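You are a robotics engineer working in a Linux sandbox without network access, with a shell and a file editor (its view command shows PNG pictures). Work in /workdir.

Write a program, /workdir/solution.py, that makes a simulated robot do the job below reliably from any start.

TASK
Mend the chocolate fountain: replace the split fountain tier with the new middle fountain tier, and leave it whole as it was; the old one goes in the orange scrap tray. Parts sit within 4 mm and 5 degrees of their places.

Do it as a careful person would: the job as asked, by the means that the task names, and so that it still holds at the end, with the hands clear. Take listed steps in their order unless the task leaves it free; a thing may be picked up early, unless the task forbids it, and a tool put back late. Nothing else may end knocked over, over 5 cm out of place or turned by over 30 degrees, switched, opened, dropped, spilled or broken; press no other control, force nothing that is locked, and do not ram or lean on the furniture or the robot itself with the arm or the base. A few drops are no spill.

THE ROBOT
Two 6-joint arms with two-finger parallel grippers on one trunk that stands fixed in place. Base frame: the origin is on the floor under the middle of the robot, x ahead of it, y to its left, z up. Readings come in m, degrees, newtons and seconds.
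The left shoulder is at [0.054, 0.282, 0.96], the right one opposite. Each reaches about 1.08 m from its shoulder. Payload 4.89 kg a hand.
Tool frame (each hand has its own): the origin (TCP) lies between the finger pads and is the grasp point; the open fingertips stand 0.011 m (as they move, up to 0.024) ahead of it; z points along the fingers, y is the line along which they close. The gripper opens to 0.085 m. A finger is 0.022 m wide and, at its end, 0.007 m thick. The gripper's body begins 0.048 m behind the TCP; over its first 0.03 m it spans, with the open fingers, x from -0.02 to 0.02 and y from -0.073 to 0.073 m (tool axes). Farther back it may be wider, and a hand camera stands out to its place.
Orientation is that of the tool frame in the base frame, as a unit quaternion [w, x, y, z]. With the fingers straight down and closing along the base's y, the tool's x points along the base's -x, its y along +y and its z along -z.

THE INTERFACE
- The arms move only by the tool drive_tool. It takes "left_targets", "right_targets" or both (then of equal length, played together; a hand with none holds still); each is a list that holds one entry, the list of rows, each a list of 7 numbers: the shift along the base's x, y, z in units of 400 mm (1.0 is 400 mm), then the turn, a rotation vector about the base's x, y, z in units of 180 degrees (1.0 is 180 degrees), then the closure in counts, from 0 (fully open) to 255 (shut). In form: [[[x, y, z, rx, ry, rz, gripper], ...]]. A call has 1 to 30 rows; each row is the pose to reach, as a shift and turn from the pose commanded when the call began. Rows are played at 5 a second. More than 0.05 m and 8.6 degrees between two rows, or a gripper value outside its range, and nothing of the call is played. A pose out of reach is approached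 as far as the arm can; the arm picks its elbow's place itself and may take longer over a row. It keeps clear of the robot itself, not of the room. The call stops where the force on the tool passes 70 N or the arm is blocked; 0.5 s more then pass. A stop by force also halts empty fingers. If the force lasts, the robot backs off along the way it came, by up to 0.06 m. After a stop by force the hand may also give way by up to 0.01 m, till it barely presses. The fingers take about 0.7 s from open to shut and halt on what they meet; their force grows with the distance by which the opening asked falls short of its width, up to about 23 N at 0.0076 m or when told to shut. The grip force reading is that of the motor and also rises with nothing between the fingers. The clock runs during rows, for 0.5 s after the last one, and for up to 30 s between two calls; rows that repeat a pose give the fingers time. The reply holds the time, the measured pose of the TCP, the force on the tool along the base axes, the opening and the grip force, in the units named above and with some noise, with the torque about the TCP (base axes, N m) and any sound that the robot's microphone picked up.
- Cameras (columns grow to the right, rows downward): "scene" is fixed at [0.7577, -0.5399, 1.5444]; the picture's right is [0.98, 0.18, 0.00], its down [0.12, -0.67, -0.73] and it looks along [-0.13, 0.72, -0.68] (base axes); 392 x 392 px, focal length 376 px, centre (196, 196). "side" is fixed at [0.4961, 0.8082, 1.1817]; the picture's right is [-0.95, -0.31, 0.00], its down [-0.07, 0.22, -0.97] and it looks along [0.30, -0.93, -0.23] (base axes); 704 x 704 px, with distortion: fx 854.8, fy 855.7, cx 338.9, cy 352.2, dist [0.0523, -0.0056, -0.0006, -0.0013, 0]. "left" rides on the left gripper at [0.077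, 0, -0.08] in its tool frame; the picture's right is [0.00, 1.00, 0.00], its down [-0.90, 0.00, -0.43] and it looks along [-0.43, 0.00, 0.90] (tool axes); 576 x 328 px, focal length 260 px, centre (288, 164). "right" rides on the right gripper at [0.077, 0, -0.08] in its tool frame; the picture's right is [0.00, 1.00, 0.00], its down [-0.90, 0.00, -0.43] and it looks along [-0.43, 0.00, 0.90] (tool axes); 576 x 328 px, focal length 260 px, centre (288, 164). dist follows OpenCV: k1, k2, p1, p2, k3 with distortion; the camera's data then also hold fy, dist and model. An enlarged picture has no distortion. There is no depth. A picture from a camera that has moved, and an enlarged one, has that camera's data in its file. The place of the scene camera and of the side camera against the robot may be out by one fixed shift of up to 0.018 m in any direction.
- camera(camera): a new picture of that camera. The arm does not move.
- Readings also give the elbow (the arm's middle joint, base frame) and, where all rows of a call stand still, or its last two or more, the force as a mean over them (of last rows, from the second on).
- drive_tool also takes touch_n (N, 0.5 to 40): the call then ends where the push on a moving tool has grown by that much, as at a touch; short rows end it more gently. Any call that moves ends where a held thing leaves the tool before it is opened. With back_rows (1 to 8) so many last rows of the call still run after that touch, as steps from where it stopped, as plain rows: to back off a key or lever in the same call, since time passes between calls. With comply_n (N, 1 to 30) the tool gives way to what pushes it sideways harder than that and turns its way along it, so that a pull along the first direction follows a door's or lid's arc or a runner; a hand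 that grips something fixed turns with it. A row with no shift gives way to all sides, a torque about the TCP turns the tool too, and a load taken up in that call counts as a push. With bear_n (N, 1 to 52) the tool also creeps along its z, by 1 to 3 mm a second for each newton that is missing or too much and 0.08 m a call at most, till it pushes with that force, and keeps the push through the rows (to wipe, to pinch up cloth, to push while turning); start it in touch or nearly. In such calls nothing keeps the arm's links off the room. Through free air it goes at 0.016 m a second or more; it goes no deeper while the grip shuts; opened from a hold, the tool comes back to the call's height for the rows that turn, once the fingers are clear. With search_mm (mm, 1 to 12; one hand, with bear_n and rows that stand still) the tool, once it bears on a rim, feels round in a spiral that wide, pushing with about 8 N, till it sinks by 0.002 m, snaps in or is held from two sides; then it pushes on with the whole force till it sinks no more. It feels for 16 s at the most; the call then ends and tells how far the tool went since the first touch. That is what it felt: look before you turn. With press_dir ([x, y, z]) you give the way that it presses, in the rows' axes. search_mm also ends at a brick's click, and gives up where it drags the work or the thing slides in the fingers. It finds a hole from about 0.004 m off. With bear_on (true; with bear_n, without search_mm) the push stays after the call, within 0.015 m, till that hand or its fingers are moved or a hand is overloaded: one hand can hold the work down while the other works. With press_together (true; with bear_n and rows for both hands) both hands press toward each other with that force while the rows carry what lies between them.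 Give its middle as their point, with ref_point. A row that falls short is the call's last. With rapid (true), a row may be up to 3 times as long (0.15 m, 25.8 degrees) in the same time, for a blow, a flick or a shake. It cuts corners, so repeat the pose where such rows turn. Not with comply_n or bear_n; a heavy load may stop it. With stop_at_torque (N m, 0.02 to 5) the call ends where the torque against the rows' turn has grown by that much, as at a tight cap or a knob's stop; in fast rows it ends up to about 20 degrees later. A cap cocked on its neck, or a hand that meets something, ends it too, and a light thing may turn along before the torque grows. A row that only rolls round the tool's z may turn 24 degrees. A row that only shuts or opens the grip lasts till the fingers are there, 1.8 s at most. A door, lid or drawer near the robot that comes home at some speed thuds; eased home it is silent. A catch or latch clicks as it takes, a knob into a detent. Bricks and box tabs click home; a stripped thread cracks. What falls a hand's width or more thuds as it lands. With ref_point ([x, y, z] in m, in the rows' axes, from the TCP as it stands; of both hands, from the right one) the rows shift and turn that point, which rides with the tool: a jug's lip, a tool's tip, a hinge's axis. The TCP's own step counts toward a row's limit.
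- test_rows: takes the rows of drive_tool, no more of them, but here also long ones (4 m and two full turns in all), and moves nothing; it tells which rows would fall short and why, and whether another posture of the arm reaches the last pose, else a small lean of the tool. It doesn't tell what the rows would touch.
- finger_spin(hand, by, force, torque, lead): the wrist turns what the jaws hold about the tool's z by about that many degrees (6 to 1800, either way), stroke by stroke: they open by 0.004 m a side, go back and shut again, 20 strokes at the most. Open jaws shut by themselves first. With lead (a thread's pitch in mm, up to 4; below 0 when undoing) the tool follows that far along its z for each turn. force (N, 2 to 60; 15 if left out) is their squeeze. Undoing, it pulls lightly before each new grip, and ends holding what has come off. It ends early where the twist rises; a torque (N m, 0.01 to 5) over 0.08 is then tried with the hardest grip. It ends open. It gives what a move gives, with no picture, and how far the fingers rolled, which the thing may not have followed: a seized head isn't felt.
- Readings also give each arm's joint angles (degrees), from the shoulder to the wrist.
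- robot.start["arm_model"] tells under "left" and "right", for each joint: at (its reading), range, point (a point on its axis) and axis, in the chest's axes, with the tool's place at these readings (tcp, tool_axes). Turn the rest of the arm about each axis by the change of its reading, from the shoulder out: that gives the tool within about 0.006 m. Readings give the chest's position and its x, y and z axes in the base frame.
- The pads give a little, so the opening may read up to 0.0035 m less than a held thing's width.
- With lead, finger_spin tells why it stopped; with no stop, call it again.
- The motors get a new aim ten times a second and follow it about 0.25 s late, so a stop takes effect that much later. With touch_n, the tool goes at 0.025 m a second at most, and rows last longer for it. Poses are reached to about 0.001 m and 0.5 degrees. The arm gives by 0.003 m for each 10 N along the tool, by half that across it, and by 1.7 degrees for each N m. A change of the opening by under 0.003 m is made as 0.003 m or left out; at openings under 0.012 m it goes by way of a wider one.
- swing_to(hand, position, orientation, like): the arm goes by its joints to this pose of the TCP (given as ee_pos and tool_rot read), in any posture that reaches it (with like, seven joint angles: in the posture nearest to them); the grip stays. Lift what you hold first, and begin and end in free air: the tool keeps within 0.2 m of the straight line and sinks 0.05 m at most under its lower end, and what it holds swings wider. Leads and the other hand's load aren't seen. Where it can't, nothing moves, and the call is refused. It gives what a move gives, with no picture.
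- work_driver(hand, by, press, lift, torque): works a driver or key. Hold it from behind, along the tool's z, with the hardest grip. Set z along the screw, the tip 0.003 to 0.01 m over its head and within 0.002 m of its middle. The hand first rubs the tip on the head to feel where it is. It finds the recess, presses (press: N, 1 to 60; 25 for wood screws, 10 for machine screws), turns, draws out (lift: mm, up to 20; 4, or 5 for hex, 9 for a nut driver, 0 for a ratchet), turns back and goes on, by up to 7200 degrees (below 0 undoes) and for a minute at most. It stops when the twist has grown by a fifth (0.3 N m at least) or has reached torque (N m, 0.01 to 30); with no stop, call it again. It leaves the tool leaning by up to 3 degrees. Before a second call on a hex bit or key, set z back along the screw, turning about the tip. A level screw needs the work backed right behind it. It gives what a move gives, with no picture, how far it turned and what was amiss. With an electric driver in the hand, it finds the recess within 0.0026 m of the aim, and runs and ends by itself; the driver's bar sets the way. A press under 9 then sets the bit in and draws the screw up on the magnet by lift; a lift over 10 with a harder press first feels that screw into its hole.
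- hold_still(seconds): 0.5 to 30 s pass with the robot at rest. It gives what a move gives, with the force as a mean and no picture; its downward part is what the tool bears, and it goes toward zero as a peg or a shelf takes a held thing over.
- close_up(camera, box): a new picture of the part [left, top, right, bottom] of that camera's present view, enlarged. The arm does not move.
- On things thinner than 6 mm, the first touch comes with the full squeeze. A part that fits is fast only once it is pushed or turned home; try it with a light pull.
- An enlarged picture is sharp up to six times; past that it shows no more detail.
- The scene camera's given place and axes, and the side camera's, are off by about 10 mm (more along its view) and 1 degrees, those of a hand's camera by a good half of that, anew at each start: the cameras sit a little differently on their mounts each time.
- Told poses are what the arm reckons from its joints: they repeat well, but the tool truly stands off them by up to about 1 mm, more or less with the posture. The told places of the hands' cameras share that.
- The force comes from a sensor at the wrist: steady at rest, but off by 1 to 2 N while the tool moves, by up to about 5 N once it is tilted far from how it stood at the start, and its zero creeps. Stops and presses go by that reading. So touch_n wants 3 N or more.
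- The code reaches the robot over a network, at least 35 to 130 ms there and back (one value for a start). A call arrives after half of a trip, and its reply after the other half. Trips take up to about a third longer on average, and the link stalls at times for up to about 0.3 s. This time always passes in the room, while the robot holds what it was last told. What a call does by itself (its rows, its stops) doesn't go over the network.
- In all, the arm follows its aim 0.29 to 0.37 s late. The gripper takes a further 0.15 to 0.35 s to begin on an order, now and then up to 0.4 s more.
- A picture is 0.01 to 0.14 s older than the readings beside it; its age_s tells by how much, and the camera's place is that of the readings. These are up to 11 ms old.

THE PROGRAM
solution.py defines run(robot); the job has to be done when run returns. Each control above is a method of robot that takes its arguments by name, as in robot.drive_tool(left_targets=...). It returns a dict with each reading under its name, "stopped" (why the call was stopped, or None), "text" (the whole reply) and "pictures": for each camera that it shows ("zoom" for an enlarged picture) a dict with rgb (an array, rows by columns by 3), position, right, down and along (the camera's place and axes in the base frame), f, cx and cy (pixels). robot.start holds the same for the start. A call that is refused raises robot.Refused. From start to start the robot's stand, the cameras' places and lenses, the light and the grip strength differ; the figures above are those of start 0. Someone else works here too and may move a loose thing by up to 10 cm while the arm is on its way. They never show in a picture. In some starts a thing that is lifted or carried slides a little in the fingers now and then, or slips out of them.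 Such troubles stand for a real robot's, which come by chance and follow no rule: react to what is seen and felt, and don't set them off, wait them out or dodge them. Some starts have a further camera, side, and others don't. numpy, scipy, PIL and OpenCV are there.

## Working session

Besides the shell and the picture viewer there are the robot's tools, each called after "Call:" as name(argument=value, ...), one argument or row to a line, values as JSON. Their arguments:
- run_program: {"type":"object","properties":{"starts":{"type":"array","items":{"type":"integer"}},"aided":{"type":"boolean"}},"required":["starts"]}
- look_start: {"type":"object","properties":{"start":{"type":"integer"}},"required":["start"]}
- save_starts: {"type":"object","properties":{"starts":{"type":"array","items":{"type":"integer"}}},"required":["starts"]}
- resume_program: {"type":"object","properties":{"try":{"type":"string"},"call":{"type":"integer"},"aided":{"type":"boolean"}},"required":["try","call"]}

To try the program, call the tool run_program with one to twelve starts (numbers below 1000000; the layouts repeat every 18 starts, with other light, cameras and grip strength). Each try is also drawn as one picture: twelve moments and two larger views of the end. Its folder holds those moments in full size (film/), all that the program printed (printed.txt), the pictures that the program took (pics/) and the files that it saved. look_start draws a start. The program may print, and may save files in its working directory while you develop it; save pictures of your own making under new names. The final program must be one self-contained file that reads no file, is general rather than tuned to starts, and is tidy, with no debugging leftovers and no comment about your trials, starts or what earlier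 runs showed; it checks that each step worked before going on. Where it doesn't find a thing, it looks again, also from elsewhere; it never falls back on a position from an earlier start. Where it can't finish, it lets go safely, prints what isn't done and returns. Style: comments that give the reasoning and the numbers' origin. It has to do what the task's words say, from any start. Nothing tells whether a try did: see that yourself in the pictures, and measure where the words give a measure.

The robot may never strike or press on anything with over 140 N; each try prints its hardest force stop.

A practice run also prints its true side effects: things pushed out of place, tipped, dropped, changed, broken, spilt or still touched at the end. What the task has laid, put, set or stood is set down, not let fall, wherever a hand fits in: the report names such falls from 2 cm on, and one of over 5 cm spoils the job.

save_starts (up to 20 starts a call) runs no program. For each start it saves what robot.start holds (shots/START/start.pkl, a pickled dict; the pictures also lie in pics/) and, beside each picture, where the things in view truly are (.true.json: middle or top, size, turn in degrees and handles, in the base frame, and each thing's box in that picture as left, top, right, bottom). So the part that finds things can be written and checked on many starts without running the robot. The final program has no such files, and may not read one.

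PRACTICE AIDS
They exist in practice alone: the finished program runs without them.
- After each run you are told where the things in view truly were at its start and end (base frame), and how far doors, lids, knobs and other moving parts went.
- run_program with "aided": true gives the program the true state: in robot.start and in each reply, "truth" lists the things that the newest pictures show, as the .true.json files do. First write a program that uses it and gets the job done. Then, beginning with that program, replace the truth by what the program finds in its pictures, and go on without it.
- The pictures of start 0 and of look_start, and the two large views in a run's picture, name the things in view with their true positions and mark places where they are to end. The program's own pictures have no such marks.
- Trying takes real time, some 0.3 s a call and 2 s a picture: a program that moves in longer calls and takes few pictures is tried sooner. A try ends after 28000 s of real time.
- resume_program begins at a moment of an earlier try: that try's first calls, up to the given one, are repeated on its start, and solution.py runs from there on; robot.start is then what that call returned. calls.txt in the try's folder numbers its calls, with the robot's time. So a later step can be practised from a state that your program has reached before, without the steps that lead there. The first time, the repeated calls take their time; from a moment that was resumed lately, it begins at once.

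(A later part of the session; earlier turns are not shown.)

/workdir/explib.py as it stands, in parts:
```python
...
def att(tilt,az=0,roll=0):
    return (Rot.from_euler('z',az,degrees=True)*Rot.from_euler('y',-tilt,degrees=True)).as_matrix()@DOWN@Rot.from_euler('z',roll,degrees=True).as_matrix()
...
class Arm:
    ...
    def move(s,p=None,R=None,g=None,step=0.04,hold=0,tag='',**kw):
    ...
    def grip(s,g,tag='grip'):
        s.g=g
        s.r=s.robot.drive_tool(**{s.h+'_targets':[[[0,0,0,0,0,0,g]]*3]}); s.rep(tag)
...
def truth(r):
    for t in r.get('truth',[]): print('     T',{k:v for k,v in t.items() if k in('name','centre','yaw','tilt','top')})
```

```bash
cd /workdir; cat > mont.py <<'EOF'
import sys,glob
from PIL import Image, ImageDraw
def mont(fs,out,W=1800,h=None):
    ims=[Image.open(f).convert('RGB') for f in fs]
    if h: ims=[i.resize((int(i.width*h/i.height),h),Image.LANCZOS) for i in ims]
    x=y=rh=0; pos=[]
    for i in ims:
        if x+i.width>W: x=0;y+=rh;rh=0
        pos.append((x,y)); x+=i.width; rh=max(rh,i.height)
    M=Image.new('RGB',(max(p[0]+i.width for p,i in zip(pos,ims)),y+rh)); d=ImageDraw.Draw(M)
    for f,i,p in zip(fs,ims,pos):
        M.paste(i,p); d.text((p[0]+3,p[1]+3),f.split('/')[-1][:-4],fill=(255,255,0))
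    M.save(out)
if __name__=='__main__':
    h=int(sys.argv[1]); mont(sys.argv[2:],'v/a.png',h=h or None)
EOF
cut -c1-330 runs/003_start0/printed.txt | grep -v "joints allow" | head -14; python3 mont.py 0 $(ls runs/003_start0/pics/*.png | grep -v 000_ | grep -v scene)
```

```text
pre t 2.5 p [0.7831 0.2196 1.0596] F [-0.3, 0.0, -3.0] M [-0.02, -0.26, 0.0] w 0.0852 0.1 stop None pics [] J [6.8, 22.1, 0.0, 97.3, 163.8, 94.8, 4.9]
at t 4.3 p [0.8402 0.2203 1.0029] F [-0.1, 0.0, -2.4] M [-0.01, -0.21, 0.02] w 0.0852 0.1 stop None pics [] J [6.1, 32.5, 0.0, 90.9, 168.4, 94.4, 4.4]
grip t 6.7 p [0.8401 0.2203 1.0028] F [-0.3, 0.0, -2.4] M [-0.01, -0.22, 0.03] w 0.0537 22.8 stop None pics [] J [6.1, 32.5, 0.0, 90.9, 168.5, 94.5, 4.4]
up t 9.2 p [0.8404 0.2203 1.0603] F [0.5, -0.4, -3.7] M [0.04, -0.23, 0.05] w 0.0537 22.5 stop None pics [] J [6.0, 28.6, 0.0, 87.6, 161.4, 94.0, 3.9]
 t 11.2 p [0.84   0.4002 1.0598] F [-0.1, -0.4, -3.2] M [0.03, -0.22, 0.08] w 0.0537 22.6 stop None pics [] J [-10.8, 24.7, 0.0, 93.4, 162.3, 82.4, -7.7]
 t 13.3 p [0.84   0.3997 0.8097] F [0.1, -0.3, -3.3] M [0.03, -0.17, 0.07] w 0.0537 22.9 stop None pics [] J [-10.8, 48.1, 0.0, 100.2, 192.9, 82.4, -7.6]
set t 16.4 p [0.8393 0.3996 0.7726] F [0.2, -0.3, -1.8] M [0.04, -0.23, 0.04] w 0.0537 22.9 stop stopped in row 12 (left hand): the force on the tool changed by as much as was asked; the commanded pose now lies on the row's line, as far along as the tool got pics [] J [-10.8, 52.5, 0.0, 99.3, 196.5, 82.4, -7.7]
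grip t 18.5 p [0.8394 0.3996 0.7726] F [0.3, -0.4, -2.5] M [0.05, -0.17, 0.08] w 0.0852 0.1 stop None pics [] J [-10.8, 52.5, 0.0, 99.3, 196.5, 82.4, -7.7]
 t 19.6 p [0.7979 0.3995 0.8141] F [-0.2, -0.3, -2.9] M [0.04, -0.24, 0.06] w 0.0852 0.0 stop None pics [] J [-11.6, 44.5, 0.0, 107.8, 196.6, 81.9, -8.2]
 t 22.1 p [0.783  0.4002 1.1071] F [0.3, 0.1, -3.7] M [-0.01, -0.26, 0.0] w 0.0852 0.1 stop None pics [] J [-11.9, 14.7, 0.0, 99.7, 158.5, 81.7, -8.5]
pre t 23.8 p [0.7833 0.2205 1.0412] F [0.0, 0.0, -2.9] M [-0.02, -0.22, 0.01] w 0.0852 0.0 stop None pics [] J [6.8, 23.4, 0.0, 98.8, 167.2, 95.0, 4.8]
at t 25.4 p [0.8373 0.2191 0.9888] F [-0.6, -0.2, -2.7] M [0.01, -0.29, 0.06] w 0.0852 0.0 stop None pics [] J [6.1, 33.2, 0.0, 92.1, 170.3, 94.1, 4.0]
grip t 28.2 p [0.8372 0.2193 0.9886] F [-0.5, 0.1, -2.9] M [0.0, -0.28, 0.03] w 0.0375 22.7 stop None pics [] J [6.1, 33.2, 0.0, 92.1, 170.4, 94.1, 4.0]
up t 31.6 p [0.8375 0.2195 1.0884] F [0.2, 0.1, -4.1] M [0.01, -0.22, 0.01] w 0.0375 22.5 stop None pics [] J [6.2, 26.8, 0.0, 85.6, 156.9, 94.4, 4.5]
```

View /workdir/v/a.png

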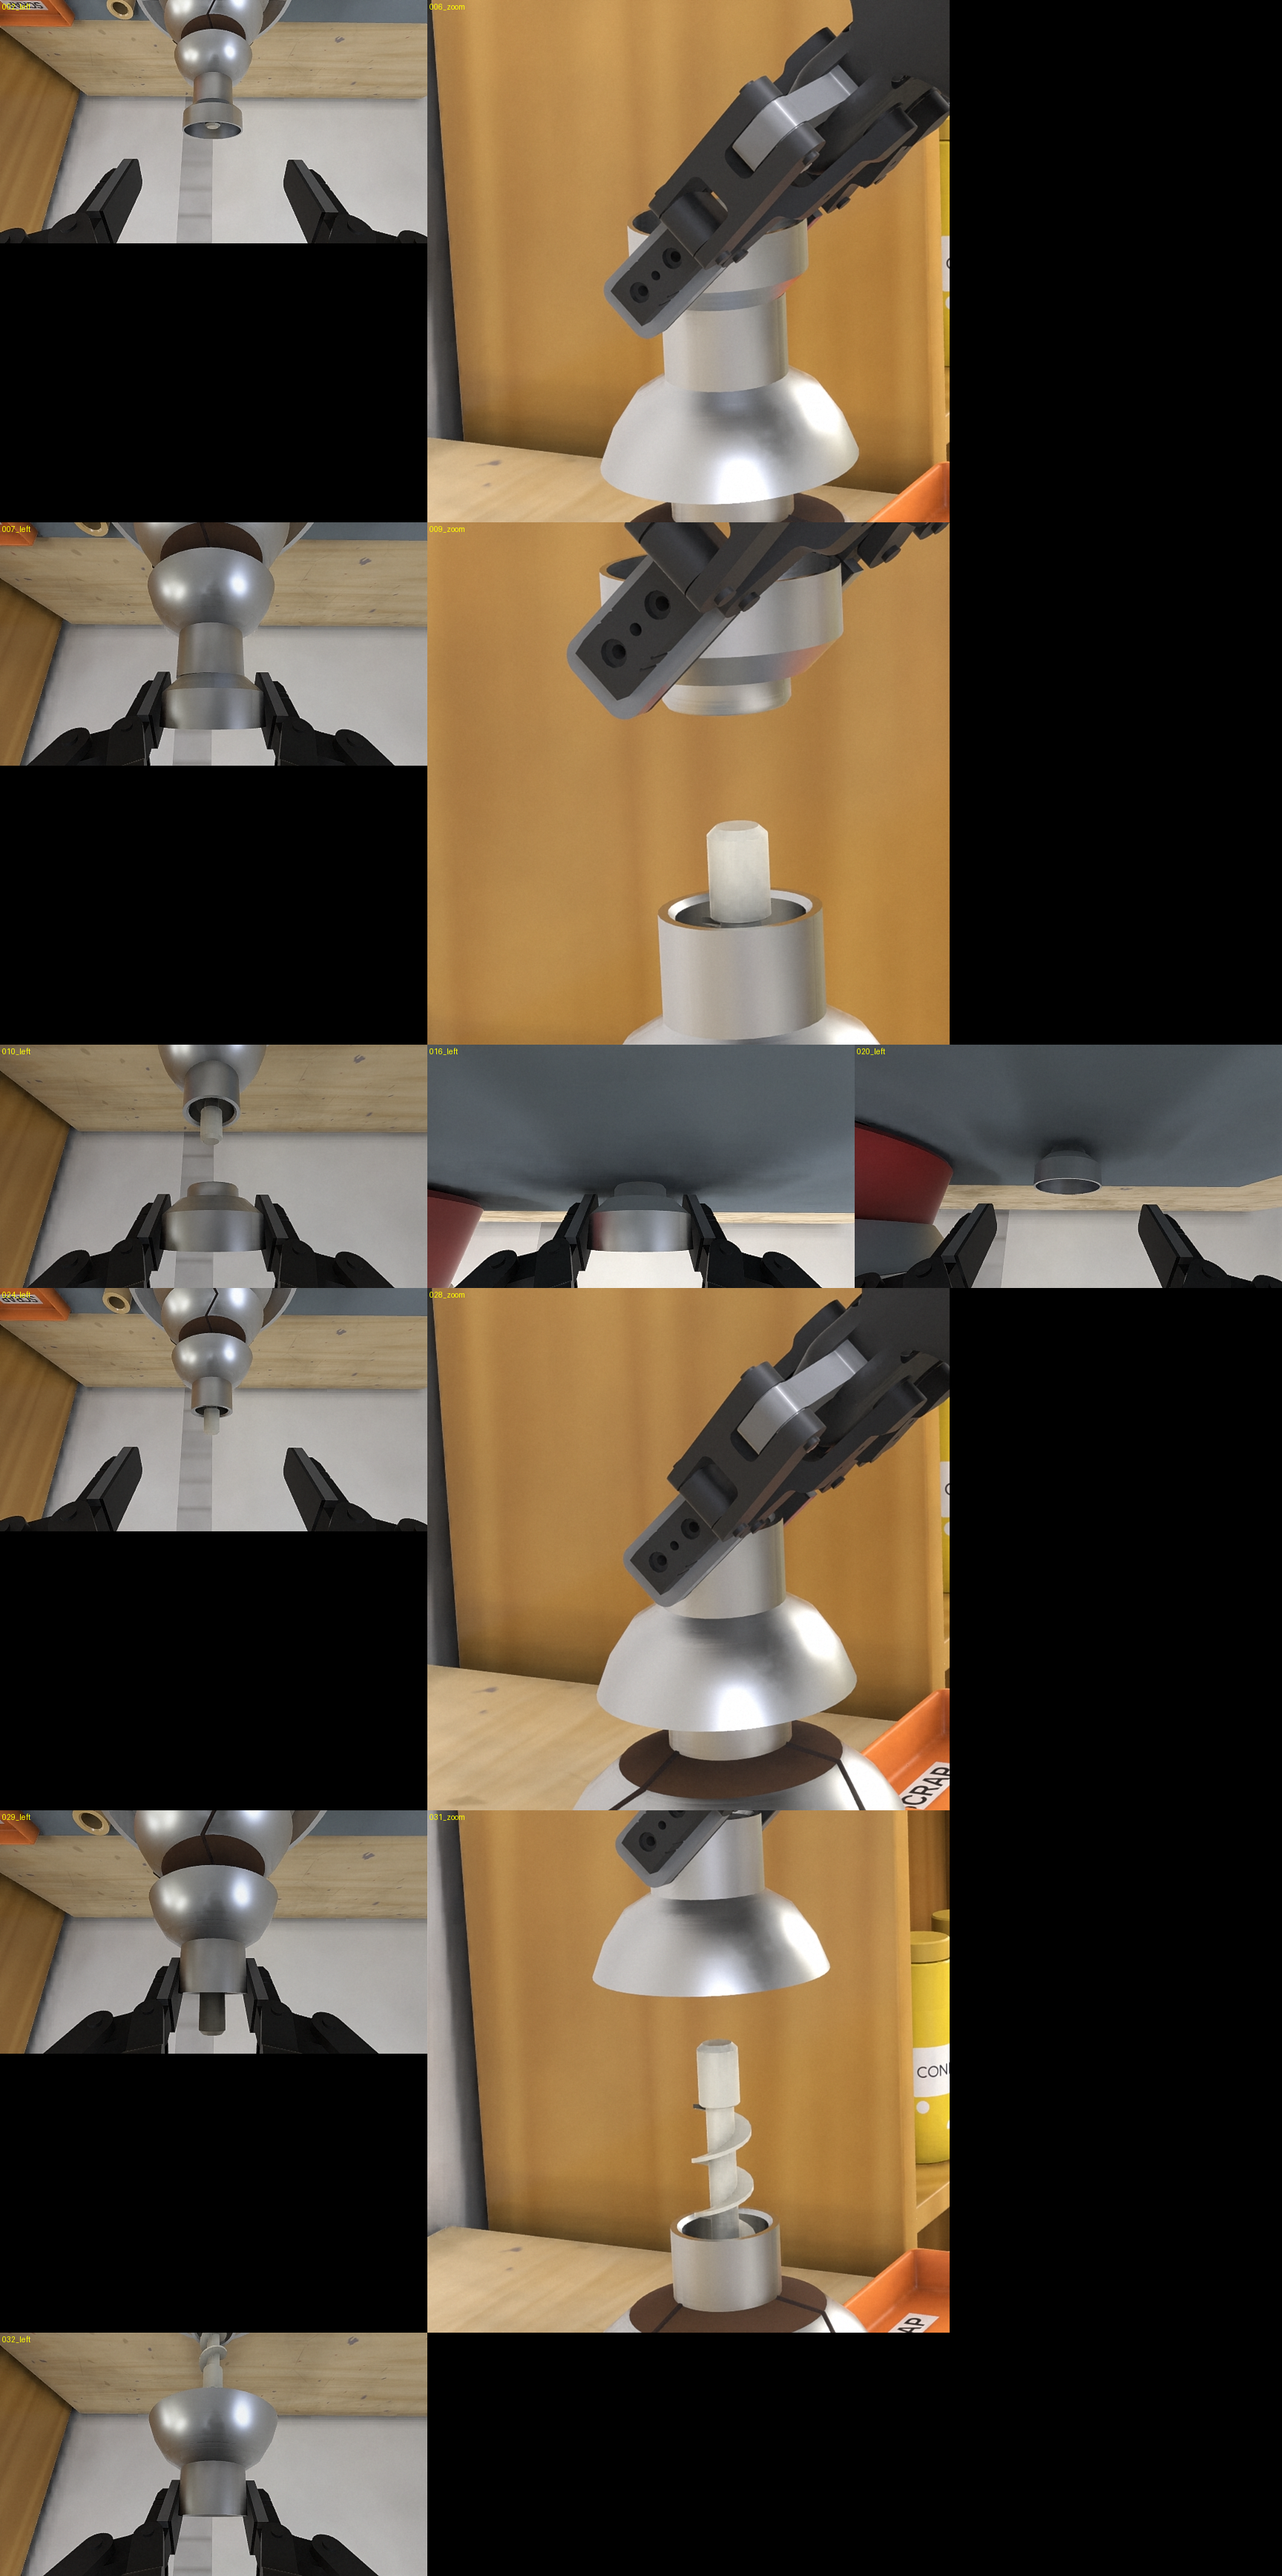

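```bash
cd /workdir; cat explib.py > solution.py; cat >> solution.py <<'EOF'
Z=np.array([0,0,1.])
NAMES=dict(crown='fountain crown',small='small fountain tier',split='split fountain tier',new='middle fountain tier',auger='fountain auger',tray='orange scrap tray',large='large fountain tier')
def run(robot):
    L=Arm(robot,'left')
    last={}
    def T(r=None):
        r=r or robot.camera(camera='scene')
        d={t['name']:t for t in r['truth']}
        for k,n in NAMES.items():
            if n in d: last[k]=d[n]
        return last
    def C(k): return np.array(last[k].get('centre',last[k].get('top')))
    prev={}
    def log(tag,k=None,fresh=False):
        T(None if fresh else L.r)
        s=''
        for n,t in last.items():
            v=(tuple(C(n)),t['yaw'],t.get('tilt'))
            if n==k: s+=f' [{n} rel {np.round((C(n)-L.p)*1000)} yaw {t["yaw"]} tilt {t["tilt"]}]'
            elif n in prev and prev[n]!=v: s+=f' <{n} {v}>'.replace('np.float64','')
            prev[n]=v
        extra=[l for l in L.r['text'].split('\n') if not l.startswith(('left_','right_','time','chest','left joints'))]
        print(tag,L.r['time'],L.p,'w',L.r['left_width'],'F',L.r['left_force'],s,extra or '')
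    L.rep=lambda tag='':None
    T(robot.start); log('start',fresh=True)
    F=C('large')*[1,1,0]
    def pick(k,tilt,top,az=0):
        R=att(tilt,az); zt=R[:,2]
        g=C(k)+Z*top-zt*0.004
        L.move([*L.p[:2],1.10],None); 
        L.move([*(g-zt*0.07)[:2],1.10],R); log('over '+k)
        L.move(g-zt*0.07,R); log('pre',fresh=True)
        g=C(k)+Z*top-zt*0.004
        L.move(g-zt*0.07,R)
        L.move(g,R,step=0.02); log('at',k)
        L.grip(255); log('grip',k)
        L.move([*L.p[:2],1.10],R,step=0.02); log('lift',k)
    def place(k,c,R=None,look=False):
        R=L.R if R is None else R
        if L.r['left_width']<0.02: print('LOST',k); T(); truth(robot.camera(camera='scene')); robot.camera(camera='left'); raise StopIteration
        off=R@L.R.T@(C(k)-L.p)
        L.move([*(c-off)[:2],1.10],R); log('carried',k,True)
        if L.r['left_width']<0.02: print('LOST',k); T(); truth(robot.camera(camera='scene')); robot.camera(camera='left'); raise StopIteration
        off=C(k)-L.p
        if look:
            L.move([*(c-off)[:2],1.09],R,hold=1); log('aligned',k)
            L.move(c-off-Z*0.003,R,step=0.005,touch_n=4); log('down',k)
        else:
            L.move(c-off+Z*0.02,R); log('low',k)
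            L.move(c-off-Z*0.003,R,step=0.004,touch_n=3); log('down',k)
        L.grip(60); log('open',k)
        L.move(L.p-R[:,2]*0.06,R); L.grip(0); log('back',fresh=True)
    try:
        seat={k:C(k) for k in ('crown','small','split')}
        pick('crown',30,0.022); place('crown',F+[0,0.17,0.765])
        pick('small',45,0.027); place('small',F+[-0.02,0.29,0.776])
        pick('split',45,0.027)
        t=C('tray'); az=np.degrees(np.arctan2(t[1]-0.42,t[0]-0.06))+7
        place('split',t+Z*0.027,att(45,az))
        pick('new',45,0.027); place('new',seat['split'],look=True)
        pick('small',45,0.027); place('small',seat['small'],look=True)
        pick('crown',30,0.022); place('crown',seat['crown'],look=True)
    except StopIteration: pass
EOF
```

```text
(no output)
```

Call:
run_program(
  starts=[1],
  aided=true,
)

```text
start 1: the program ran to its end; ended at 155 s after 97 calls; force stops 0; side effects: none; picture: runs/004_start1/film.png
truly, at the start (base frame, m): large fountain tier middle [0.84, 0.12, 0.868], turned -90.0 degrees; middle fountain tier middle [0.725, -0.08, 0.776], turned -90.0 degrees; small fountain tier middle [0.84, 0.12, 0.96], turned -90.0 degrees; fountain auger middle [0.84, 0.12, 0.911], turned -90.0 degrees; fountain crown middle [0.84, 0.12, 0.995], turned -90.0 degrees; split fountain tier middle [0.84, 0.12, 0.914], turned -90.0 degrees; orange scrap tray top [0.875, -0.215, 0.753], turned -90.0 degrees
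truly, at the end (base frame, m): large fountain tier middle [0.84, 0.12, 0.868], turned -90.0 degrees; middle fountain tier middle [0.84, 0.12, 0.914], turned -90.0 degrees; small fountain tier middle [0.84, 0.12, 0.96], turned -90.0 degrees; fountain auger middle [0.84, 0.12, 0.911], turned -90.0 degrees; fountain crown middle [0.841, 0.12, 0.995], turned -90.0 degrees; split fountain tier middle [0.875, -0.216, 0.78], turned -121.0 degrees; orange scrap tray top [0.875, -0.215, 0.753], turned -90.0 degrees; chocolate fountain base middle [0.84, 0.12, 0.799], turned -90.0 degrees; fountain kit board middle [0.8, 0.12, 0.759], turned -90.0 degrees
]
open 97.8 [0.8363 0.1194 0.9439] w 0.065 F [0.9, -2.2, -0.3]  [new rel [  3.   1. -30.] yaw -90.0 tilt 0] 
back 100.8 [0.794 0.12  0.986] w 0.0847 F [0.7, -2.1, -0.6]  
over small 104.5 [0.7668 0.41   1.1005] w 0.0847 F [0.2, -2.4, -0.1]  
pre 106.7 [0.7684 0.4099 0.8549] w 0.0847 F [-0.3, -2.3, 0.1]  
at 109.2 [0.8173 0.4096 0.8067] w 0.0847 F [0.4, -2.1, -0.1]  [small rel [  3.   0. -31.] yaw -90.0 tilt 0] 
grip 111.1 [0.8171 0.4097 0.8061] w 0.0376 F [0.1, -2.1, 0.1]  [small rel [  3.   0. -30.] yaw -90.0 tilt 0] 
lift 114.8 [0.8175 0.4098 1.1009] w 0.0376 F [0.7, -2.4, -1.8]  [small rel [  2.   0. -30.] yaw -90.0 tilt 0] 
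carried 118.0 [0.8371 0.1208 1.0992] w 0.0376 F [0.2, -2.5, -1.3]  [small rel [  3.   0. -30.] yaw -90.0 tilt 0] 
aligned 120.0 [0.8375 0.1187 1.0903] w 0.0376 F [0.7, -1.9, -1.1]  [small rel [  2.   0. -30.] yaw -89.0 tilt 0] 
down 125.2 [0.8371 0.12   0.9901] w 0.0376 F [0.0, -1.9, 0.0]  [small rel [  3.   0. -30.] yaw -90.0 tilt 0] <new (((0.84), (0.12), (0.914)), -90.0, 0)> ["stopped in row 21 (left hand): the force on the tool changed by as much as was asked; the commanded pose now lies on the row's line, as far along as the tool got"]
open 127.3 [0.8371 0.12   0.9901] w 0.065 F [-0.2, -2.1, -0.3]  [small rel [  3.   0. -30.] yaw -90.0 tilt 0] 
back 130.3 [0.7945 0.1197 1.0327] w 0.0851 F [0.6, -2.0, -0.1]  
over crown 133.2 [0.8035 0.2918 1.0999] w 0.0851 F [0.2, -1.9, -0.2]  
pre 135.3 [0.8023 0.2901 0.8515] w 0.0851 F [-0.2, -1.6, -0.5]  
at 137.8 [0.838  0.2905 0.7901] w 0.0851 F [-0.4, -1.3, -0.2]  [crown rel [  2.   1. -25.] yaw -90.0 tilt 0] 
grip 139.8 [0.8379 0.291  0.7897] w 0.054 F [0.1, -1.6, 0.0]  [crown rel [  2.   0. -25.] yaw -90.0 tilt 0] 
lift 143.8 [0.8378 0.291  1.1013] w 0.054 F [0.5, -1.7, -0.9]  [crown rel [  3.   0. -24.] yaw -90.0 tilt 0] 
carried 145.5 [0.8367 0.1197 1.0994] w 0.054 F [0.1, -1.5, -1.4]  [crown rel [  2.   0. -24.] yaw -90.0 tilt 0] 
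aligned 146.8 [0.8378 0.1195 1.0898] w 0.054 F [0.1, -1.2, -0.6]  [crown rel [  3.   1. -25.] yaw -90.0 tilt 0] 
down 150.7 [0.8382 0.1197 1.0197] w 0.054 F [-0.3, -1.7, 1.0]  [crown rel [  3.   0. -25.] yaw -90.0 tilt 0] ["stopped in row 15 (left hand): the force on the tool changed by as much as was asked; the commanded pose now lies on the row's line, as far along as the tool got"]
open 152.2 [0.8382 0.1197 1.0197] w 0.065 F [-0.3, -1.6, 0.2]  [crown rel [  3.   0. -25.] yaw -90.0 tilt 0] 
back 155.0 [0.8074 0.1202 1.0716] w 0.0847 F [0.1, -1.6, -0.4]
```

```bash
cd /workdir; python3 - <<'EOF'
s=open('solution.py').read()
s=s.replace("Z=np.array([0,0,1.])\nNAMES","def print(*a):\n    open('log.txt','a').write(' '.join(str(x) for x in a)+'\\n')\nZ=np.array([0,0,1.])\nNAMES")
open('solution.py','w').write(s)
EOF
cp solution.py naive_aided.py
```

```text
(no output)
```

Call:
run_program(
  starts=[2,3,4,5,6,7,8,9,10,11],
  aided=true,
)

```text
start 2: the program ran to its end; ended at 164 s after 97 calls; force stops 0; side effects: none; picture: runs/005_start2/film.png
truly, at the start (base frame, m): large fountain tier middle [0.84, 0.17, 0.868], turned -90.0 degrees; middle fountain tier middle [0.725, -0.03, 0.776], turned -90.0 degrees; small fountain tier middle [0.84, 0.17, 0.96], turned -90.0 degrees; fountain auger middle [0.84, 0.17, 0.911], turned -90.0 degrees; fountain crown middle [0.84, 0.17, 0.995], turned -90.0 degrees; split fountain tier middle [0.84, 0.17, 0.914], turned -90.0 degrees; orange scrap tray top [0.875, -0.165, 0.753], turned -90.0 degrees
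truly, at the end (base frame, m): large fountain tier middle [0.84, 0.17, 0.868], turned -90.0 degrees; middle fountain tier middle [0.84, 0.17, 0.914], turned -90.0 degrees; small fountain tier middle [0.841, 0.17, 0.96], turned -91.0 degrees; fountain auger middle [0.84, 0.17, 0.911], turned -90.0 degrees; fountain crown middle [0.841, 0.17, 0.995], turned -90.0 degrees; split fountain tier middle [0.875, -0.164, 0.78], turned -119.0 degrees; orange scrap tray top [0.875, -0.165, 0.753], turned -90.0 degrees; chocolate fountain base middle [0.84, 0.17, 0.799], turned -90.0 degrees; fountain kit board middle [0.8, 0.17, 0.759], turned -90.0 degrees

start 3: the program ran to its end; ended at 158 s after 97 calls; force stops 0; side effects: none; picture: runs/005_start3/film.png
truly, at the start (base frame, m): large fountain tier middle [0.84, 0.22, 0.868], turned -90.0 degrees; middle fountain tier middle [0.725, 0.02, 0.776], turned -90.0 degrees; small fountain tier middle [0.84, 0.22, 0.96], turned -90.0 degrees; fountain auger middle [0.84, 0.22, 0.911], turned -90.0 degrees; fountain crown middle [0.84, 0.22, 0.995], turned -90.0 degrees; split fountain tier middle [0.84, 0.22, 0.914], turned -90.0 degrees; orange scrap tray top [0.875, -0.115, 0.753], turned -90.0 degrees
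truly, at the end (base frame, m): large fountain tier middle [0.84, 0.22, 0.868], turned -90.0 degrees; middle fountain tier middle [0.84, 0.219, 0.914], turned -90.0 degrees; small fountain tier middle [0.84, 0.22, 0.96], turned -90.0 degrees; fountain auger middle [0.84, 0.22, 0.911], turned -90.0 degrees; fountain crown middle [0.84, 0.22, 0.995], turned -91.0 degrees; split fountain tier middle [0.875, -0.114, 0.78], turned -116.0 degrees; orange scrap tray top [0.875, -0.115, 0.753], turned -90.0 degrees; chocolate fountain base middle [0.84, 0.22, 0.799], turned -90.0 degrees; fountain kit board middle [0.8, 0.22, 0.759], turned -90.0 degrees

start 4: the program ran to its end; ended at 156 s after 98 calls; force stops 0; side effects: none; picture: runs/005_start4/film.png
truly, at the start (base frame, m): large fountain tier middle [0.84, 0.12, 0.868], turned -90.0 degrees; middle fountain tier middle [0.725, -0.08, 0.776], turned -90.0 degrees; small fountain tier middle [0.84, 0.12, 0.96], turned -90.0 degrees; fountain auger middle [0.84, 0.12, 0.911], turned -90.0 degrees; fountain crown middle [0.84, 0.12, 0.995], turned -90.0 degrees; split fountain tier middle [0.84, 0.12, 0.914], turned -90.0 degrees; orange scrap tray top [0.875, -0.215, 0.753], turned -90.0 degrees
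truly, at the end (base frame, m): large fountain tier middle [0.84, 0.12, 0.868], turned -90.0 degrees; middle fountain tier middle [0.84, 0.12, 0.914], turned -90.0 degrees; small fountain tier middle [0.839, 0.12, 0.96], turned -90.0 degrees; fountain auger middle [0.84, 0.12, 0.911], turned -90.0 degrees; fountain crown middle [0.84, 0.12, 0.995], turned -90.0 degrees; split fountain tier middle [0.875, -0.215, 0.78], turned -121.0 degrees; orange scrap tray top [0.875, -0.215, 0.753], turned -90.0 degrees; chocolate fountain base middle [0.84, 0.12, 0.799], turned -90.0 degrees; fountain kit board middle [0.8, 0.12, 0.759], turned -90.0 degrees

start 5: the program ran to its end; ended at 76 s after 60 calls; force stops 0; side effects: none; picture: runs/005_start5/film.png
truly, at the start (base frame, m): large fountain tier middle [0.84, 0.17, 0.868], turned -90.0 degrees; middle fountain tier middle [0.725, -0.03, 0.776], turned -90.0 degrees; small fountain tier middle [0.84, 0.17, 0.96], turned -90.0 degrees; fountain auger middle [0.84, 0.17, 0.911], turned -90.0 degrees; fountain crown middle [0.84, 0.17, 0.995], turned -90.0 degrees; split fountain tier middle [0.84, 0.17, 0.914], turned -90.0 degrees; orange scrap tray top [0.875, -0.165, 0.753], turned -90.0 degrees
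truly, at the end (base frame, m): large fountain tier middle [0.84, 0.17, 0.868], turned -90.0 degrees; middle fountain tier middle [0.725, -0.03, 0.776], turned -90.0 degrees; small fountain tier middle [0.82, 0.461, 0.776], turned -90.0 degrees; fountain auger middle [0.84, 0.17, 0.911], turned -90.0 degrees; fountain crown middle [0.84, 0.34, 0.765], turned -90.0 degrees; split fountain tier middle [0.875, -0.165, 0.78], turned -119.0 degrees; orange scrap tray top [0.875, -0.165, 0.753], turned -90.0 degrees; scrap tray middle [0.875, -0.165, 0.763], turned -90.0 degrees; chocolate fountain base middle [0.84, 0.17, 0.799], turned -90.0 degrees; fountain kit board middle [0.8, 0.17, 0.759], turned -90.0 degrees

start 6: the program ran to its end; ended at 165 s after 97 calls; force stops 0; side effects: none; picture: runs/005_start6/film.png
truly, at the start (base frame, m): large fountain tier middle [0.84, 0.22, 0.868], turned -90.0 degrees; middle fountain tier middle [0.725, 0.02, 0.776], turned -90.0 degrees; small fountain tier middle [0.84, 0.22, 0.96], turned -90.0 degrees; fountain auger middle [0.84, 0.22, 0.911], turned -90.0 degrees; fountain crown middle [0.84, 0.22, 0.995], turned -90.0 degrees; split fountain tier middle [0.84, 0.22, 0.914], turned -90.0 degrees; orange scrap tray top [0.875, -0.115, 0.753], turned -90.0 degrees
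truly, at the end (base frame, m): large fountain tier middle [0.84, 0.22, 0.868], turned -90.0 degrees; middle fountain tier middle [0.84, 0.22, 0.914], turned -90.0 degrees; small fountain tier middle [0.84, 0.22, 0.96], turned -90.0 degrees; fountain auger middle [0.84, 0.22, 0.911], turned -90.0 degrees; fountain crown middle [0.841, 0.219, 0.995], turned -91.0 degrees; split fountain tier middle [0.874, -0.114, 0.78], turned -116.0 degrees; orange scrap tray top [0.875, -0.115, 0.753], turned -90.0 degrees; chocolate fountain base middle [0.84, 0.22, 0.799], turned -90.0 degrees; fountain kit board middle [0.8, 0.22, 0.759], turned -90.0 degrees

start 7: the program ran to its end; ended at 123 s after 78 calls; force stops 0; side effects: none; picture: runs/005_start7/film.png
truly, at the start (base frame, m): large fountain tier middle [0.84, 0.12, 0.868], turned -90.0 degrees; middle fountain tier middle [0.725, -0.08, 0.776], turned -90.0 degrees; small fountain tier middle [0.84, 0.12, 0.96], turned -90.0 degrees; fountain auger middle [0.84, 0.12, 0.911], turned -90.0 degrees; fountain crown middle [0.84, 0.12, 0.995], turned -90.0 degrees; split fountain tier middle [0.84, 0.12, 0.914], turned -90.0 degrees; orange scrap tray top [0.875, -0.215, 0.753], turned -90.0 degrees
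truly, at the end (base frame, m): large fountain tier middle [0.84, 0.12, 0.868], turned -90.0 degrees; middle fountain tier middle [0.839, 0.119, 0.914], turned -90.0 degrees; small fountain tier middle [0.819, 0.409, 0.776], turned -116.0 degrees; fountain auger middle [0.84, 0.12, 0.911], turned -90.0 degrees; fountain crown middle [0.826, 0.288, 0.769], turned -77.0 degrees; split fountain tier middle [0.874, -0.213, 0.78], turned -119.0 degrees; orange scrap tray top [0.875, -0.215, 0.753], turned -90.0 degrees; chocolate fountain base middle [0.84, 0.12, 0.799], turned -90.0 degrees

start 8: the program ran to its end; ended at 111 s after 77 calls; force stops 0; side effects: none; picture: runs/005_start8/film.png
truly, at the start (base frame, m): large fountain tier middle [0.84, 0.17, 0.868], turned -90.0 degrees; middle fountain tier middle [0.725, -0.03, 0.776], turned -90.0 degrees; small fountain tier middle [0.84, 0.17, 0.96], turned -90.0 degrees; fountain auger middle [0.84, 0.17, 0.911], turned -90.0 degrees; fountain crown middle [0.84, 0.17, 0.995], turned -90.0 degrees; split fountain tier middle [0.84, 0.17, 0.914], turned -90.0 degrees; orange scrap tray top [0.875, -0.165, 0.753], turned -90.0 degrees
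truly, at the end (base frame, m): large fountain tier middle [0.84, 0.17, 0.868], turned -90.0 degrees; middle fountain tier middle [0.839, 0.17, 0.914], turned -92.0 degrees; small fountain tier middle [0.889, 0.425, 0.776], turned -83.0 degrees; fountain auger middle [0.84, 0.17, 0.911], turned -90.0 degrees; fountain crown middle [0.84, 0.34, 0.765], turned -91.0 degrees; split fountain tier middle [0.875, -0.165, 0.78], turned -119.0 degrees; orange scrap tray top [0.875, -0.165, 0.753], turned -90.0 degrees; chocolate fountain base middle [0.84, 0.17, 0.799], turned -90.0 degrees

start 9: the program ran to its end; ended at 155 s after 98 calls; force stops 0; side effects: none; picture: runs/005_start9/film.png
truly, at the start (base frame, m): large fountain tier middle [0.84, 0.22, 0.868], turned -90.0 degrees; middle fountain tier middle [0.725, 0.02, 0.776], turned -90.0 degrees; small fountain tier middle [0.84, 0.22, 0.96], turned -90.0 degrees; fountain auger middle [0.84, 0.22, 0.911], turned -90.0 degrees; fountain crown middle [0.84, 0.22, 0.995], turned -90.0 degrees; split fountain tier middle [0.84, 0.22, 0.914], turned -90.0 degrees; orange scrap tray top [0.875, -0.115, 0.753], turned -90.0 degrees
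truly, at the end (base frame, m): large fountain tier middle [0.84, 0.22, 0.868], turned -90.0 degrees; middle fountain tier middle [0.84, 0.22, 0.914], turned -94.0 degrees; small fountain tier middle [0.84, 0.221, 0.96], turned -94.0 degrees; fountain auger middle [0.84, 0.22, 0.911], turned -90.0 degrees; fountain crown middle [0.841, 0.22, 0.995], turned -95.0 degrees; split fountain tier middle [0.874, -0.115, 0.78], turned -112.0 degrees; orange scrap tray top [0.875, -0.115, 0.753], turned -90.0 degrees; chocolate fountain base middle [0.84, 0.22, 0.799], turned -90.0 degrees; fountain kit board middle [0.8, 0.22, 0.759], turned -90.0 degrees

start 10: the program ran to its end; ended at 134 s after 92 calls; force stops 0; side effects: none; picture: runs/005_start10/film.png
truly, at the start (base frame, m): large fountain tier middle [0.84, 0.12, 0.868], turned -90.0 degrees; middle fountain tier middle [0.725, -0.08, 0.776], turned -90.0 degrees; small fountain tier middle [0.84, 0.12, 0.96], turned -90.0 degrees; fountain auger middle [0.84, 0.12, 0.911], turned -90.0 degrees; fountain crown middle [0.84, 0.12, 0.995], turned -90.0 degrees; split fountain tier middle [0.84, 0.12, 0.914], turned -90.0 degrees; orange scrap tray top [0.875, -0.215, 0.753], turned -90.0 degrees
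truly, at the end (base frame, m): large fountain tier middle [0.84, 0.12, 0.868], turned -90.0 degrees; middle fountain tier middle [0.84, 0.12, 0.914], turned -91.0 degrees; small fountain tier middle [0.84, 0.12, 0.96], turned -91.0 degrees; fountain auger middle [0.84, 0.12, 0.911], turned -91.0 degrees; fountain crown middle [0.84, 0.29, 0.765], turned -71.0 degrees; split fountain tier middle [0.875, -0.214, 0.78], turned -121.0 degrees; orange scrap tray top [0.875, -0.215, 0.753], turned -90.0 degrees; chocolate fountain base middle [0.84, 0.12, 0.799], turned -90.0 degrees; fountain kit board middle [0.8, 0.12, 0.759], turned -90.0 degrees

start 11: the program ran to its end; ended at 146 s after 97 calls; force stops 0; side effects: none; picture: runs/005_start11/film.png
truly, at the start (base frame, m): large fountain tier middle [0.84, 0.17, 0.868], turned -90.0 degrees; middle fountain tier middle [0.725, -0.03, 0.776], turned -90.0 degrees; small fountain tier middle [0.84, 0.17, 0.96], turned -90.0 degrees; fountain auger middle [0.84, 0.17, 0.911], turned -90.0 degrees; fountain crown middle [0.84, 0.17, 0.995], turned -90.0 degrees; split fountain tier middle [0.84, 0.17, 0.914], turned -90.0 degrees; orange scrap tray top [0.875, -0.165, 0.753], turned -90.0 degrees
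truly, at the end (base frame, m): large fountain tier middle [0.84, 0.17, 0.868], turned -90.0 degrees; middle fountain tier middle [0.84, 0.17, 0.914], turned -90.0 degrees; small fountain tier middle [0.841, 0.17, 0.96], turned -89.0 degrees; fountain auger middle [0.84, 0.17, 0.911], turned -90.0 degrees; fountain crown middle [0.841, 0.17, 0.995], turned -89.0 degrees; split fountain tier middle [0.875, -0.165, 0.78], turned -119.0 degrees; orange scrap tray top [0.875, -0.165, 0.753], turned -90.0 degrees; chocolate fountain base middle [0.84, 0.17, 0.799], turned -90.0 degrees; fountain kit board middle [0.8, 0.17, 0.759], turned -90.0 degrees
```

```bash
cd /workdir; for s in 5 7 8 10; do echo == $s; tail -22 runs/005_start$s/log.txt | grep -v "^     T" | sed 's/"stopped in row.*/STOP/' | cut -c1-260 | tail -9; done; echo; grep -H "<" runs/005*/log.txt | sed 's/"stopped in row.*/STOP/; s/runs.005_//; s/\[0[^]]*\] w//; s/F \[[^]]*\]//' | grep -E "over|pre|back"| cut -c1-200
```

```text
== 5
down 61.9 [ 0.8727 -0.1639  0.8099] w 0.0376 F [-0.7, -0.3, 0.9]  [split rel [  2.  -1. -30.] yaw -119.0 tilt 0] [STOP
open 63.6 [ 0.8727 -0.1639  0.8099] w 0.0652 F [-0.9, -0.4, 0.5]  [split rel [  2.  -1. -30.] yaw -119.0 tilt 0] 
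back 66.3 [ 0.8355 -0.1434  0.8525] w 0.0852 F [-0.8, -0.6, 0.2]  
over new 69.8 [ 0.7136 -0.058   1.0997] w 0.0848 F [-0.4, -0.2, -0.3]  ['left hand out of reach, approached as far as the arm can: row 4 (row 4: the arm would meet the other arm; short by 0.01 m and 1.0 degrees)']
pre 70.7 [ 0.7116 -0.0573  1.0899] w 0.0852 F [-0.9, 0.5, -0.1]  ['left hand out of reach, approached as far as the arm can: row 1 (row 1: the arm would meet the other arm; short by 0.025 m and 1.0 degrees)']
at 72.4 [ 0.7121 -0.0562  1.0787] w 0.0852 F [-0.6, 0.1, 0.4]  [new rel [  13.   26. -303.] yaw -90.0 tilt 0] ['left hand out of reach, approached as far as the arm can: row 1 (row 1: the arm would meet the other arm; short by 0.007 m and 0.0 degrees)']
grip 74.6 [ 0.7121 -0.0561  1.0788] w 0.0 F [-0.7, 0.0, 0.4]  [new rel [  13.   26. -303.] yaw -90.0 tilt 0] 
lift 75.5 [ 0.7121 -0.0561  1.0788] w 0.0 F [-0.6, 0.1, 0.5]  [new rel [  13.   26. -303.] yaw -90.0 tilt 0] ['left hand out of reach, approached as far as the arm can: row 1 (row 1: the arm would meet the other arm; short by 0.011 m and 3.0 degrees)']
LOST new
== 7
open 104.7 [0.837  0.12   0.9447] w 0.0652 F [2.8, 2.4, 2.5]  [new rel [  2.  -1. -31.] yaw -90.0 tilt 0] 
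back 107.5 [0.7945 0.1207 0.9873] w 0.0853 F [3.9, 3.2, 2.2]  
over small 111.2 [0.7675 0.4102 1.1001] w 0.0853 F [2.4, 3.1, 2.3]  
pre 113.3 [0.7672 0.4099 0.8549] w 0.0853 F [3.0, 2.6, 2.7]  
at 115.8 [0.8172 0.41   0.805 ] w 0.0853 F [2.3, 2.7, 1.8]  [small rel [  3.   0. -29.] yaw -91.0 tilt 0] 
grip 118.2 [0.8171 0.4102 0.805 ] w 0.0377 F [2.4, 2.9, 2.2]  [small rel [  3.  -0. -29.] yaw -91.0 tilt 0] 
lift 121.9 [0.8168 0.4098 1.1013] w 0.0316 F [3.1, 2.9, 1.5]  [small rel [   1.   -1. -301.] yaw -115.0 tilt 3] 
carried 122.5 [0.8174 0.4068 1.101 ] w 0.0 F [3.3, 3.1, 2.0]  [small rel [   2.    2. -325.] yaw -116.0 tilt 0] ['heard: thud', 'stopped in row 1 (left hand): the held thing left the tool; the commanded pose is now the measured one']
LOST small
== 8
down 92.4 [0.8367 0.1697 0.9452] w 0.0378 F [-1.3, 0.7, 0.8]  [new rel [  2.   0. -31.] yaw -92.0 tilt 1] [STOP
open 94.3 [0.8367 0.1697 0.9452] w 0.0653 F [-1.6, 0.4, 0.9]  [new rel [  2.   0. -31.] yaw -92.0 tilt 0] 
back 97.0 [0.794  0.1691 0.9876] w 0.0851 F [-1.2, 1.3, 0.7]  
over small 100.5 [0.7673 0.4587 1.1002] w 0.0851 F [-1.3, 0.5, 1.2]  
pre 102.6 [0.7688 0.4586 0.8551] w 0.0851 F [-1.4, 0.5, 1.1]  
at 105.0 [0.8172 0.4588 0.8059] w 0.0851 F [-1.7, 0.9, 1.4]  [small rel [ 72. -34. -30.] yaw -83.0 tilt 0] 
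grip 107.6 [0.8171 0.4588 0.806 ] w 0.0 F [-1.7, 1.0, 1.4]  [small rel [ 72. -34. -30.] yaw -83.0 tilt 0] 
lift 111.3 [0.8169 0.4588 1.1001] w 0.0 F [-1.8, 0.8, 0.3]  [small rel [  72.  -34. -324.] yaw -83.0 tilt 0] 
LOST small
== 10
down 117.2 [0.8371 0.1189 0.9893] w 0.0376 F [-0.3, 0.0, -0.2]  [small rel [  3.   1. -29.] yaw -91.0 tilt 0] [STOP
open 119.1 [0.8371 0.1189 0.9893] w 0.0648 F [-0.5, -0.4, -0.7]  [small rel [  3.   1. -29.] yaw -91.0 tilt 0] 
back 121.9 [0.7946 0.1194 1.0316] w 0.0848 F [-0.1, -0.5, 0.0]  
over crown 124.6 [0.8023 0.2898 1.1006] w 0.0848 F [-0.1, -0.4, 0.3]  
pre 126.7 [0.804  0.2896 0.851 ] w 0.0848 F [0.5, 0.2, 0.5]  
at 128.9 [0.8383 0.2896 0.7906] w 0.0848 F [0.1, -0.4, 0.2]  [crown rel [  2.   0. -26.] yaw -85.0 tilt 0] 
grip 131.4 [0.8382 0.2896 0.7904] w 0.0536 F [-0.4, -0.4, 0.1]  [crown rel [  2.   0. -25.] yaw -85.0 tilt 0] 
lift 133.5 [0.8383 0.2898 0.9313] w 0.0012 F [0.7, 0.4, -0.1]  [crown rel [   2.    0. -166.] yaw -71.0 tilt 0] ['heard: thud', 'stopped in row 8 (left hand): the held thing left the tool; the commanded pose is now the measured one']
LOST crown

start7/log.txt:back 28.2  0.0853   <crown (((0.826), (0.288), (0.769)), -77.0, 51)> 
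```

```bash
cd /workdir; for s in 2 3 4 5 6 7 8 9 10 11; do echo == $s; grep -E "^(grip|lift|carried|down)" runs/005_start$s/log.txt | python3 -c "
import sys,re
o=''
for l in sys.stdin:
    m=re.search(r'\[(\w+) rel \[(.*?)\] yaw (\S+) tilt (\d+)',l)
    t=l.split()[0]
    if t=='grip': o+='\n '+m[1]+' '
    o+=' | '+','.join(x.rstrip('.') for x in m[2].split())+' y'+m[3][:-2]+' t'+m[4]
print('\n'.join(x for x in o.split('\n') if any(int(t)>0 for t in re.findall(r' t(\d+)',x)) or (x and max(int(v) for v in re.findall(r',(-?\d+) y',x))-min(int(v) for v in re.findall(r',(-?\d+) y',x))>2)))"; done
```

```text
== 2
 crown  | 2,-1,-26 y-90 t0 | 2,-1,-26 y-90 t1 | 2,0,-27 y-90 t1 | 2,-0,-26 y-90 t1
== 3
 crown  | 2,0,-26 y-90 t0 | 2,-0,-26 y-90 t1 | 2,0,-26 y-90 t0 | 2,1,-26 y-90 t0
 crown  | 2,0,-25 y-90 t0 | 2,0,-25 y-91 t1 | 3,0,-25 y-91 t1 | 2,0,-25 y-91 t0
== 4

== 5
 split  | 3,0,-30 y-90 t0 | 2,1,-30 y-90 t1 | 2,-1,-30 y-119 t0 | 2,-1,-30 y-119 t0
== 6
 small  | 3,-1,-30 y-90 t0 | 3,0,-30 y-90 t1 | 3,-0,-30 y-90 t0 | 3,-0,-30 y-90 t0
 crown  | 2,-0,-26 y-90 t0 | 1,-1,-25 y-90 t1 | 1,-0,-25 y-90 t1 | 1,-1,-26 y-91 t1
== 7
 crown  | 3,-0,-26 y-90 t0 | 2,-1,-26 y-90 t0 | 2,-0,-26 y-90 t0 | 1,-0,-23 y-91 t0
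 small  | 3,-0,-30 y-90 t0 | 2,0,-30 y-91 t0 | 3,-0,-31 y-91 t0 | 2,0,-31 y-91 t1
 split  | 3,0,-29 y-90 t0 | 2,0,-29 y-90 t0 | 3,-2,-30 y-120 t1 | 1,-1,-31 y-119 t0
 new  | 2,0,-30 y-90 t0 | 3,-0,-31 y-90 t0 | 3,-0,-31 y-90 t0 | 2,-1,-31 y-90 t1
 small  | 3,-0,-29 y-91 t0 | 1,-1,-301 y-115 t3 | 2,2,-325 y-116 t0
== 8
 small  | 3,1,-30 y-90 t0 | 3,-0,-29 y-90 t1 | 3,1,-29 y-90 t1 | 3,0,-29 y-90 t0
 new  | 3,1,-29 y-90 t0 | 3,1,-29 y-90 t0 | 3,1,-29 y-90 t0 | 2,0,-31 y-92 t1
 small  | 72,-34,-30 y-83 t0 | 72,-34,-324 y-83 t0
== 9
 crown  | 2,-1,-26 y-90 t0 | 2,-1,-26 y-90 t1 | 2,-1,-25 y-90 t0 | 1,-1,-26 y-90 t1
 small  | 2,-1,-30 y-90 t0 | 3,-1,-30 y-90 t1 | 3,-1,-30 y-90 t1 | 1,0,-43 y-92 t0
 split  | 3,-1,-29 y-90 t0 | 3,-1,-30 y-90 t0 | 1,-1,-31 y-112 t1 | 0,-1,-31 y-112 t0
 new  | 3,0,-30 y-90 t0 | 2,-1,-31 y-92 t1 | 3,-1,-32 y-92 t1 | 1,-1,-32 y-94 t1
 crown  | 2,-1,-25 y-91 t0 | 2,-1,-25 y-91 t1 | 1,-1,-26 y-95 t1 | 1,-1,-25 y-95 t0
== 10
 small  | 2,0,-30 y-90 t0 | 2,1,-30 y-90 t1 | 2,1,-29 y-90 t0 | 2,0,-29 y-91 t0
 new  | 4,1,-30 y-90 t0 | 2,1,-33 y-91 t1 | 3,1,-33 y-91 t2 | 2,1,-33 y-91 t1
 crown  | 2,0,-25 y-85 t0 | 2,0,-166 y-71 t0
== 11
 split  | 3,1,-30 y-90 t0 | 3,0,-30 y-90 t1 | 3,-1,-30 y-119 t1 | 3,-1,-30 y-119 t0
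```

```bash
cd /workdir; f(){ sed 's/"stopped in row \([0-9]*\) (left hand): the force.*/STOP \1/' | cut -c1-230; }; sed -n 5,11p runs/005_start7/log.txt | f; echo; sed -n 15,21p runs/005_start9/log.txt | f; echo; grep -n "^carried" runs/005_start8/log.txt | head -1; tail -12 runs/005_start8/calls.txt | tr '\n' ';'; ls runs/005_start8/pics | tail -8; python3 mont.py 392 $(ls runs/005_start8/pics/*scene.png | tail -4 | head -3) $(ls runs/005_start7/pics/*scene.png | sed -n 5p)
```

```text
grip 9.6 [0.8373 0.1202 1.0206] w 0.054 F [1.9, 2.4, 1.6]  [crown rel [  3.  -0. -26.] yaw -90.0 tilt 0] 
lift 11.1 [0.8375 0.1205 1.0998] w 0.054 F [2.2, 2.6, 0.9]  [crown rel [  2.  -1. -26.] yaw -90.0 tilt 0] 
carried 12.8 [0.8377 0.2903 1.1009] w 0.054 F [2.6, 1.8, 1.0]  [crown rel [  2.  -0. -26.] yaw -90.0 tilt 0] 
low 15.1 [0.8376 0.29   0.8541] w 0.0 F [2.7, 1.8, 1.2]  [crown rel [  1.   0. -89.] yaw -91.0 tilt 0] ['heard: thud', 'stopped in row 7 (left hand): the held thing left the tool; the commanded pose is now the measured one']
down 19.2 [0.8379 0.2902 0.788 ] w 0.0 F [2.4, 1.8, 1.7]  [crown rel [  1.  -0. -23.] yaw -91.0 tilt 0] 
open 23.9 [0.8382 0.2904 0.7906] w 0.0692 F [-0.5, 2.2, 8.9]  [crown rel [ -2.  -0. -26.] yaw -84.0 tilt 0] 
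back 28.2 [0.8077 0.2905 0.8401] w 0.0853 F [1.8, 2.5, 1.5]  <crown (((0.826), (0.288), (0.769)), -77.0, 51)> 

grip 30.7 [0.8377 0.2204 0.99  ] w 0.0376 F [3.3, -0.2, -1.1]  [small rel [  2.  -1. -30.] yaw -90.0 tilt 0] 
lift 32.5 [0.8374 0.2205 1.0997] w 0.0376 F [3.6, 0.7, -1.6]  [small rel [  3.  -1. -30.] yaw -90.0 tilt 1] 
carried 34.8 [0.8174 0.5109 1.1003] w 0.0376 F [3.3, 0.0, -2.1]  [small rel [  3.  -1. -30.] yaw -90.0 tilt 1] 
low 36.3 [0.8172 0.5105 0.9429] w 0.0 F [3.5, 0.0, -0.7]  [small rel [   2.    1. -167.] yaw -92.0 tilt 0] ['heard: thud', 'stopped in row 5 (left hand): the held thing left the tool; the commanded pose is now the measured one']
down 44.1 [0.8175 0.5106 0.8187] w 0.0 F [3.7, 0.4, 0.2]  [small rel [  1.   0. -43.] yaw -92.0 tilt 0] [STOP 3
open 46.0 [0.8178 0.511  0.8189] w 0.0652 F [3.3, 0.2, -0.7]  [small rel [ -6.  -5. -43.] yaw -94.0 tilt 0] 
back 49.1 [0.7752 0.5103 0.8615] w 0.0852 F [3.6, 0.1, -0.4]  

7:carried 12.7 [0.8381 0.3404 1.0998] w 0.0541 F [-1.3, 0.7, 0.4]  [crown rel [  2.   1. -26.] yaw -90.0 tilt 0] 
66 97.0 s camera;67 98.3 s drive_tool;68 100.5 s drive_tool;69 102.6 s drive_tool;70 102.7 s camera;71 103.5 s drive_tool;72 105.0 s drive_tool;73 107.6 s drive_tool;74 111.3 s drive_tool;75 111.3 s camera;76 111.4 s camera;77 111.5 s camera;082_scene.json
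082_scene.png
088_scene.json
088_scene.png
089_scene.json
089_scene.png
090_left.json
090_left.png
```

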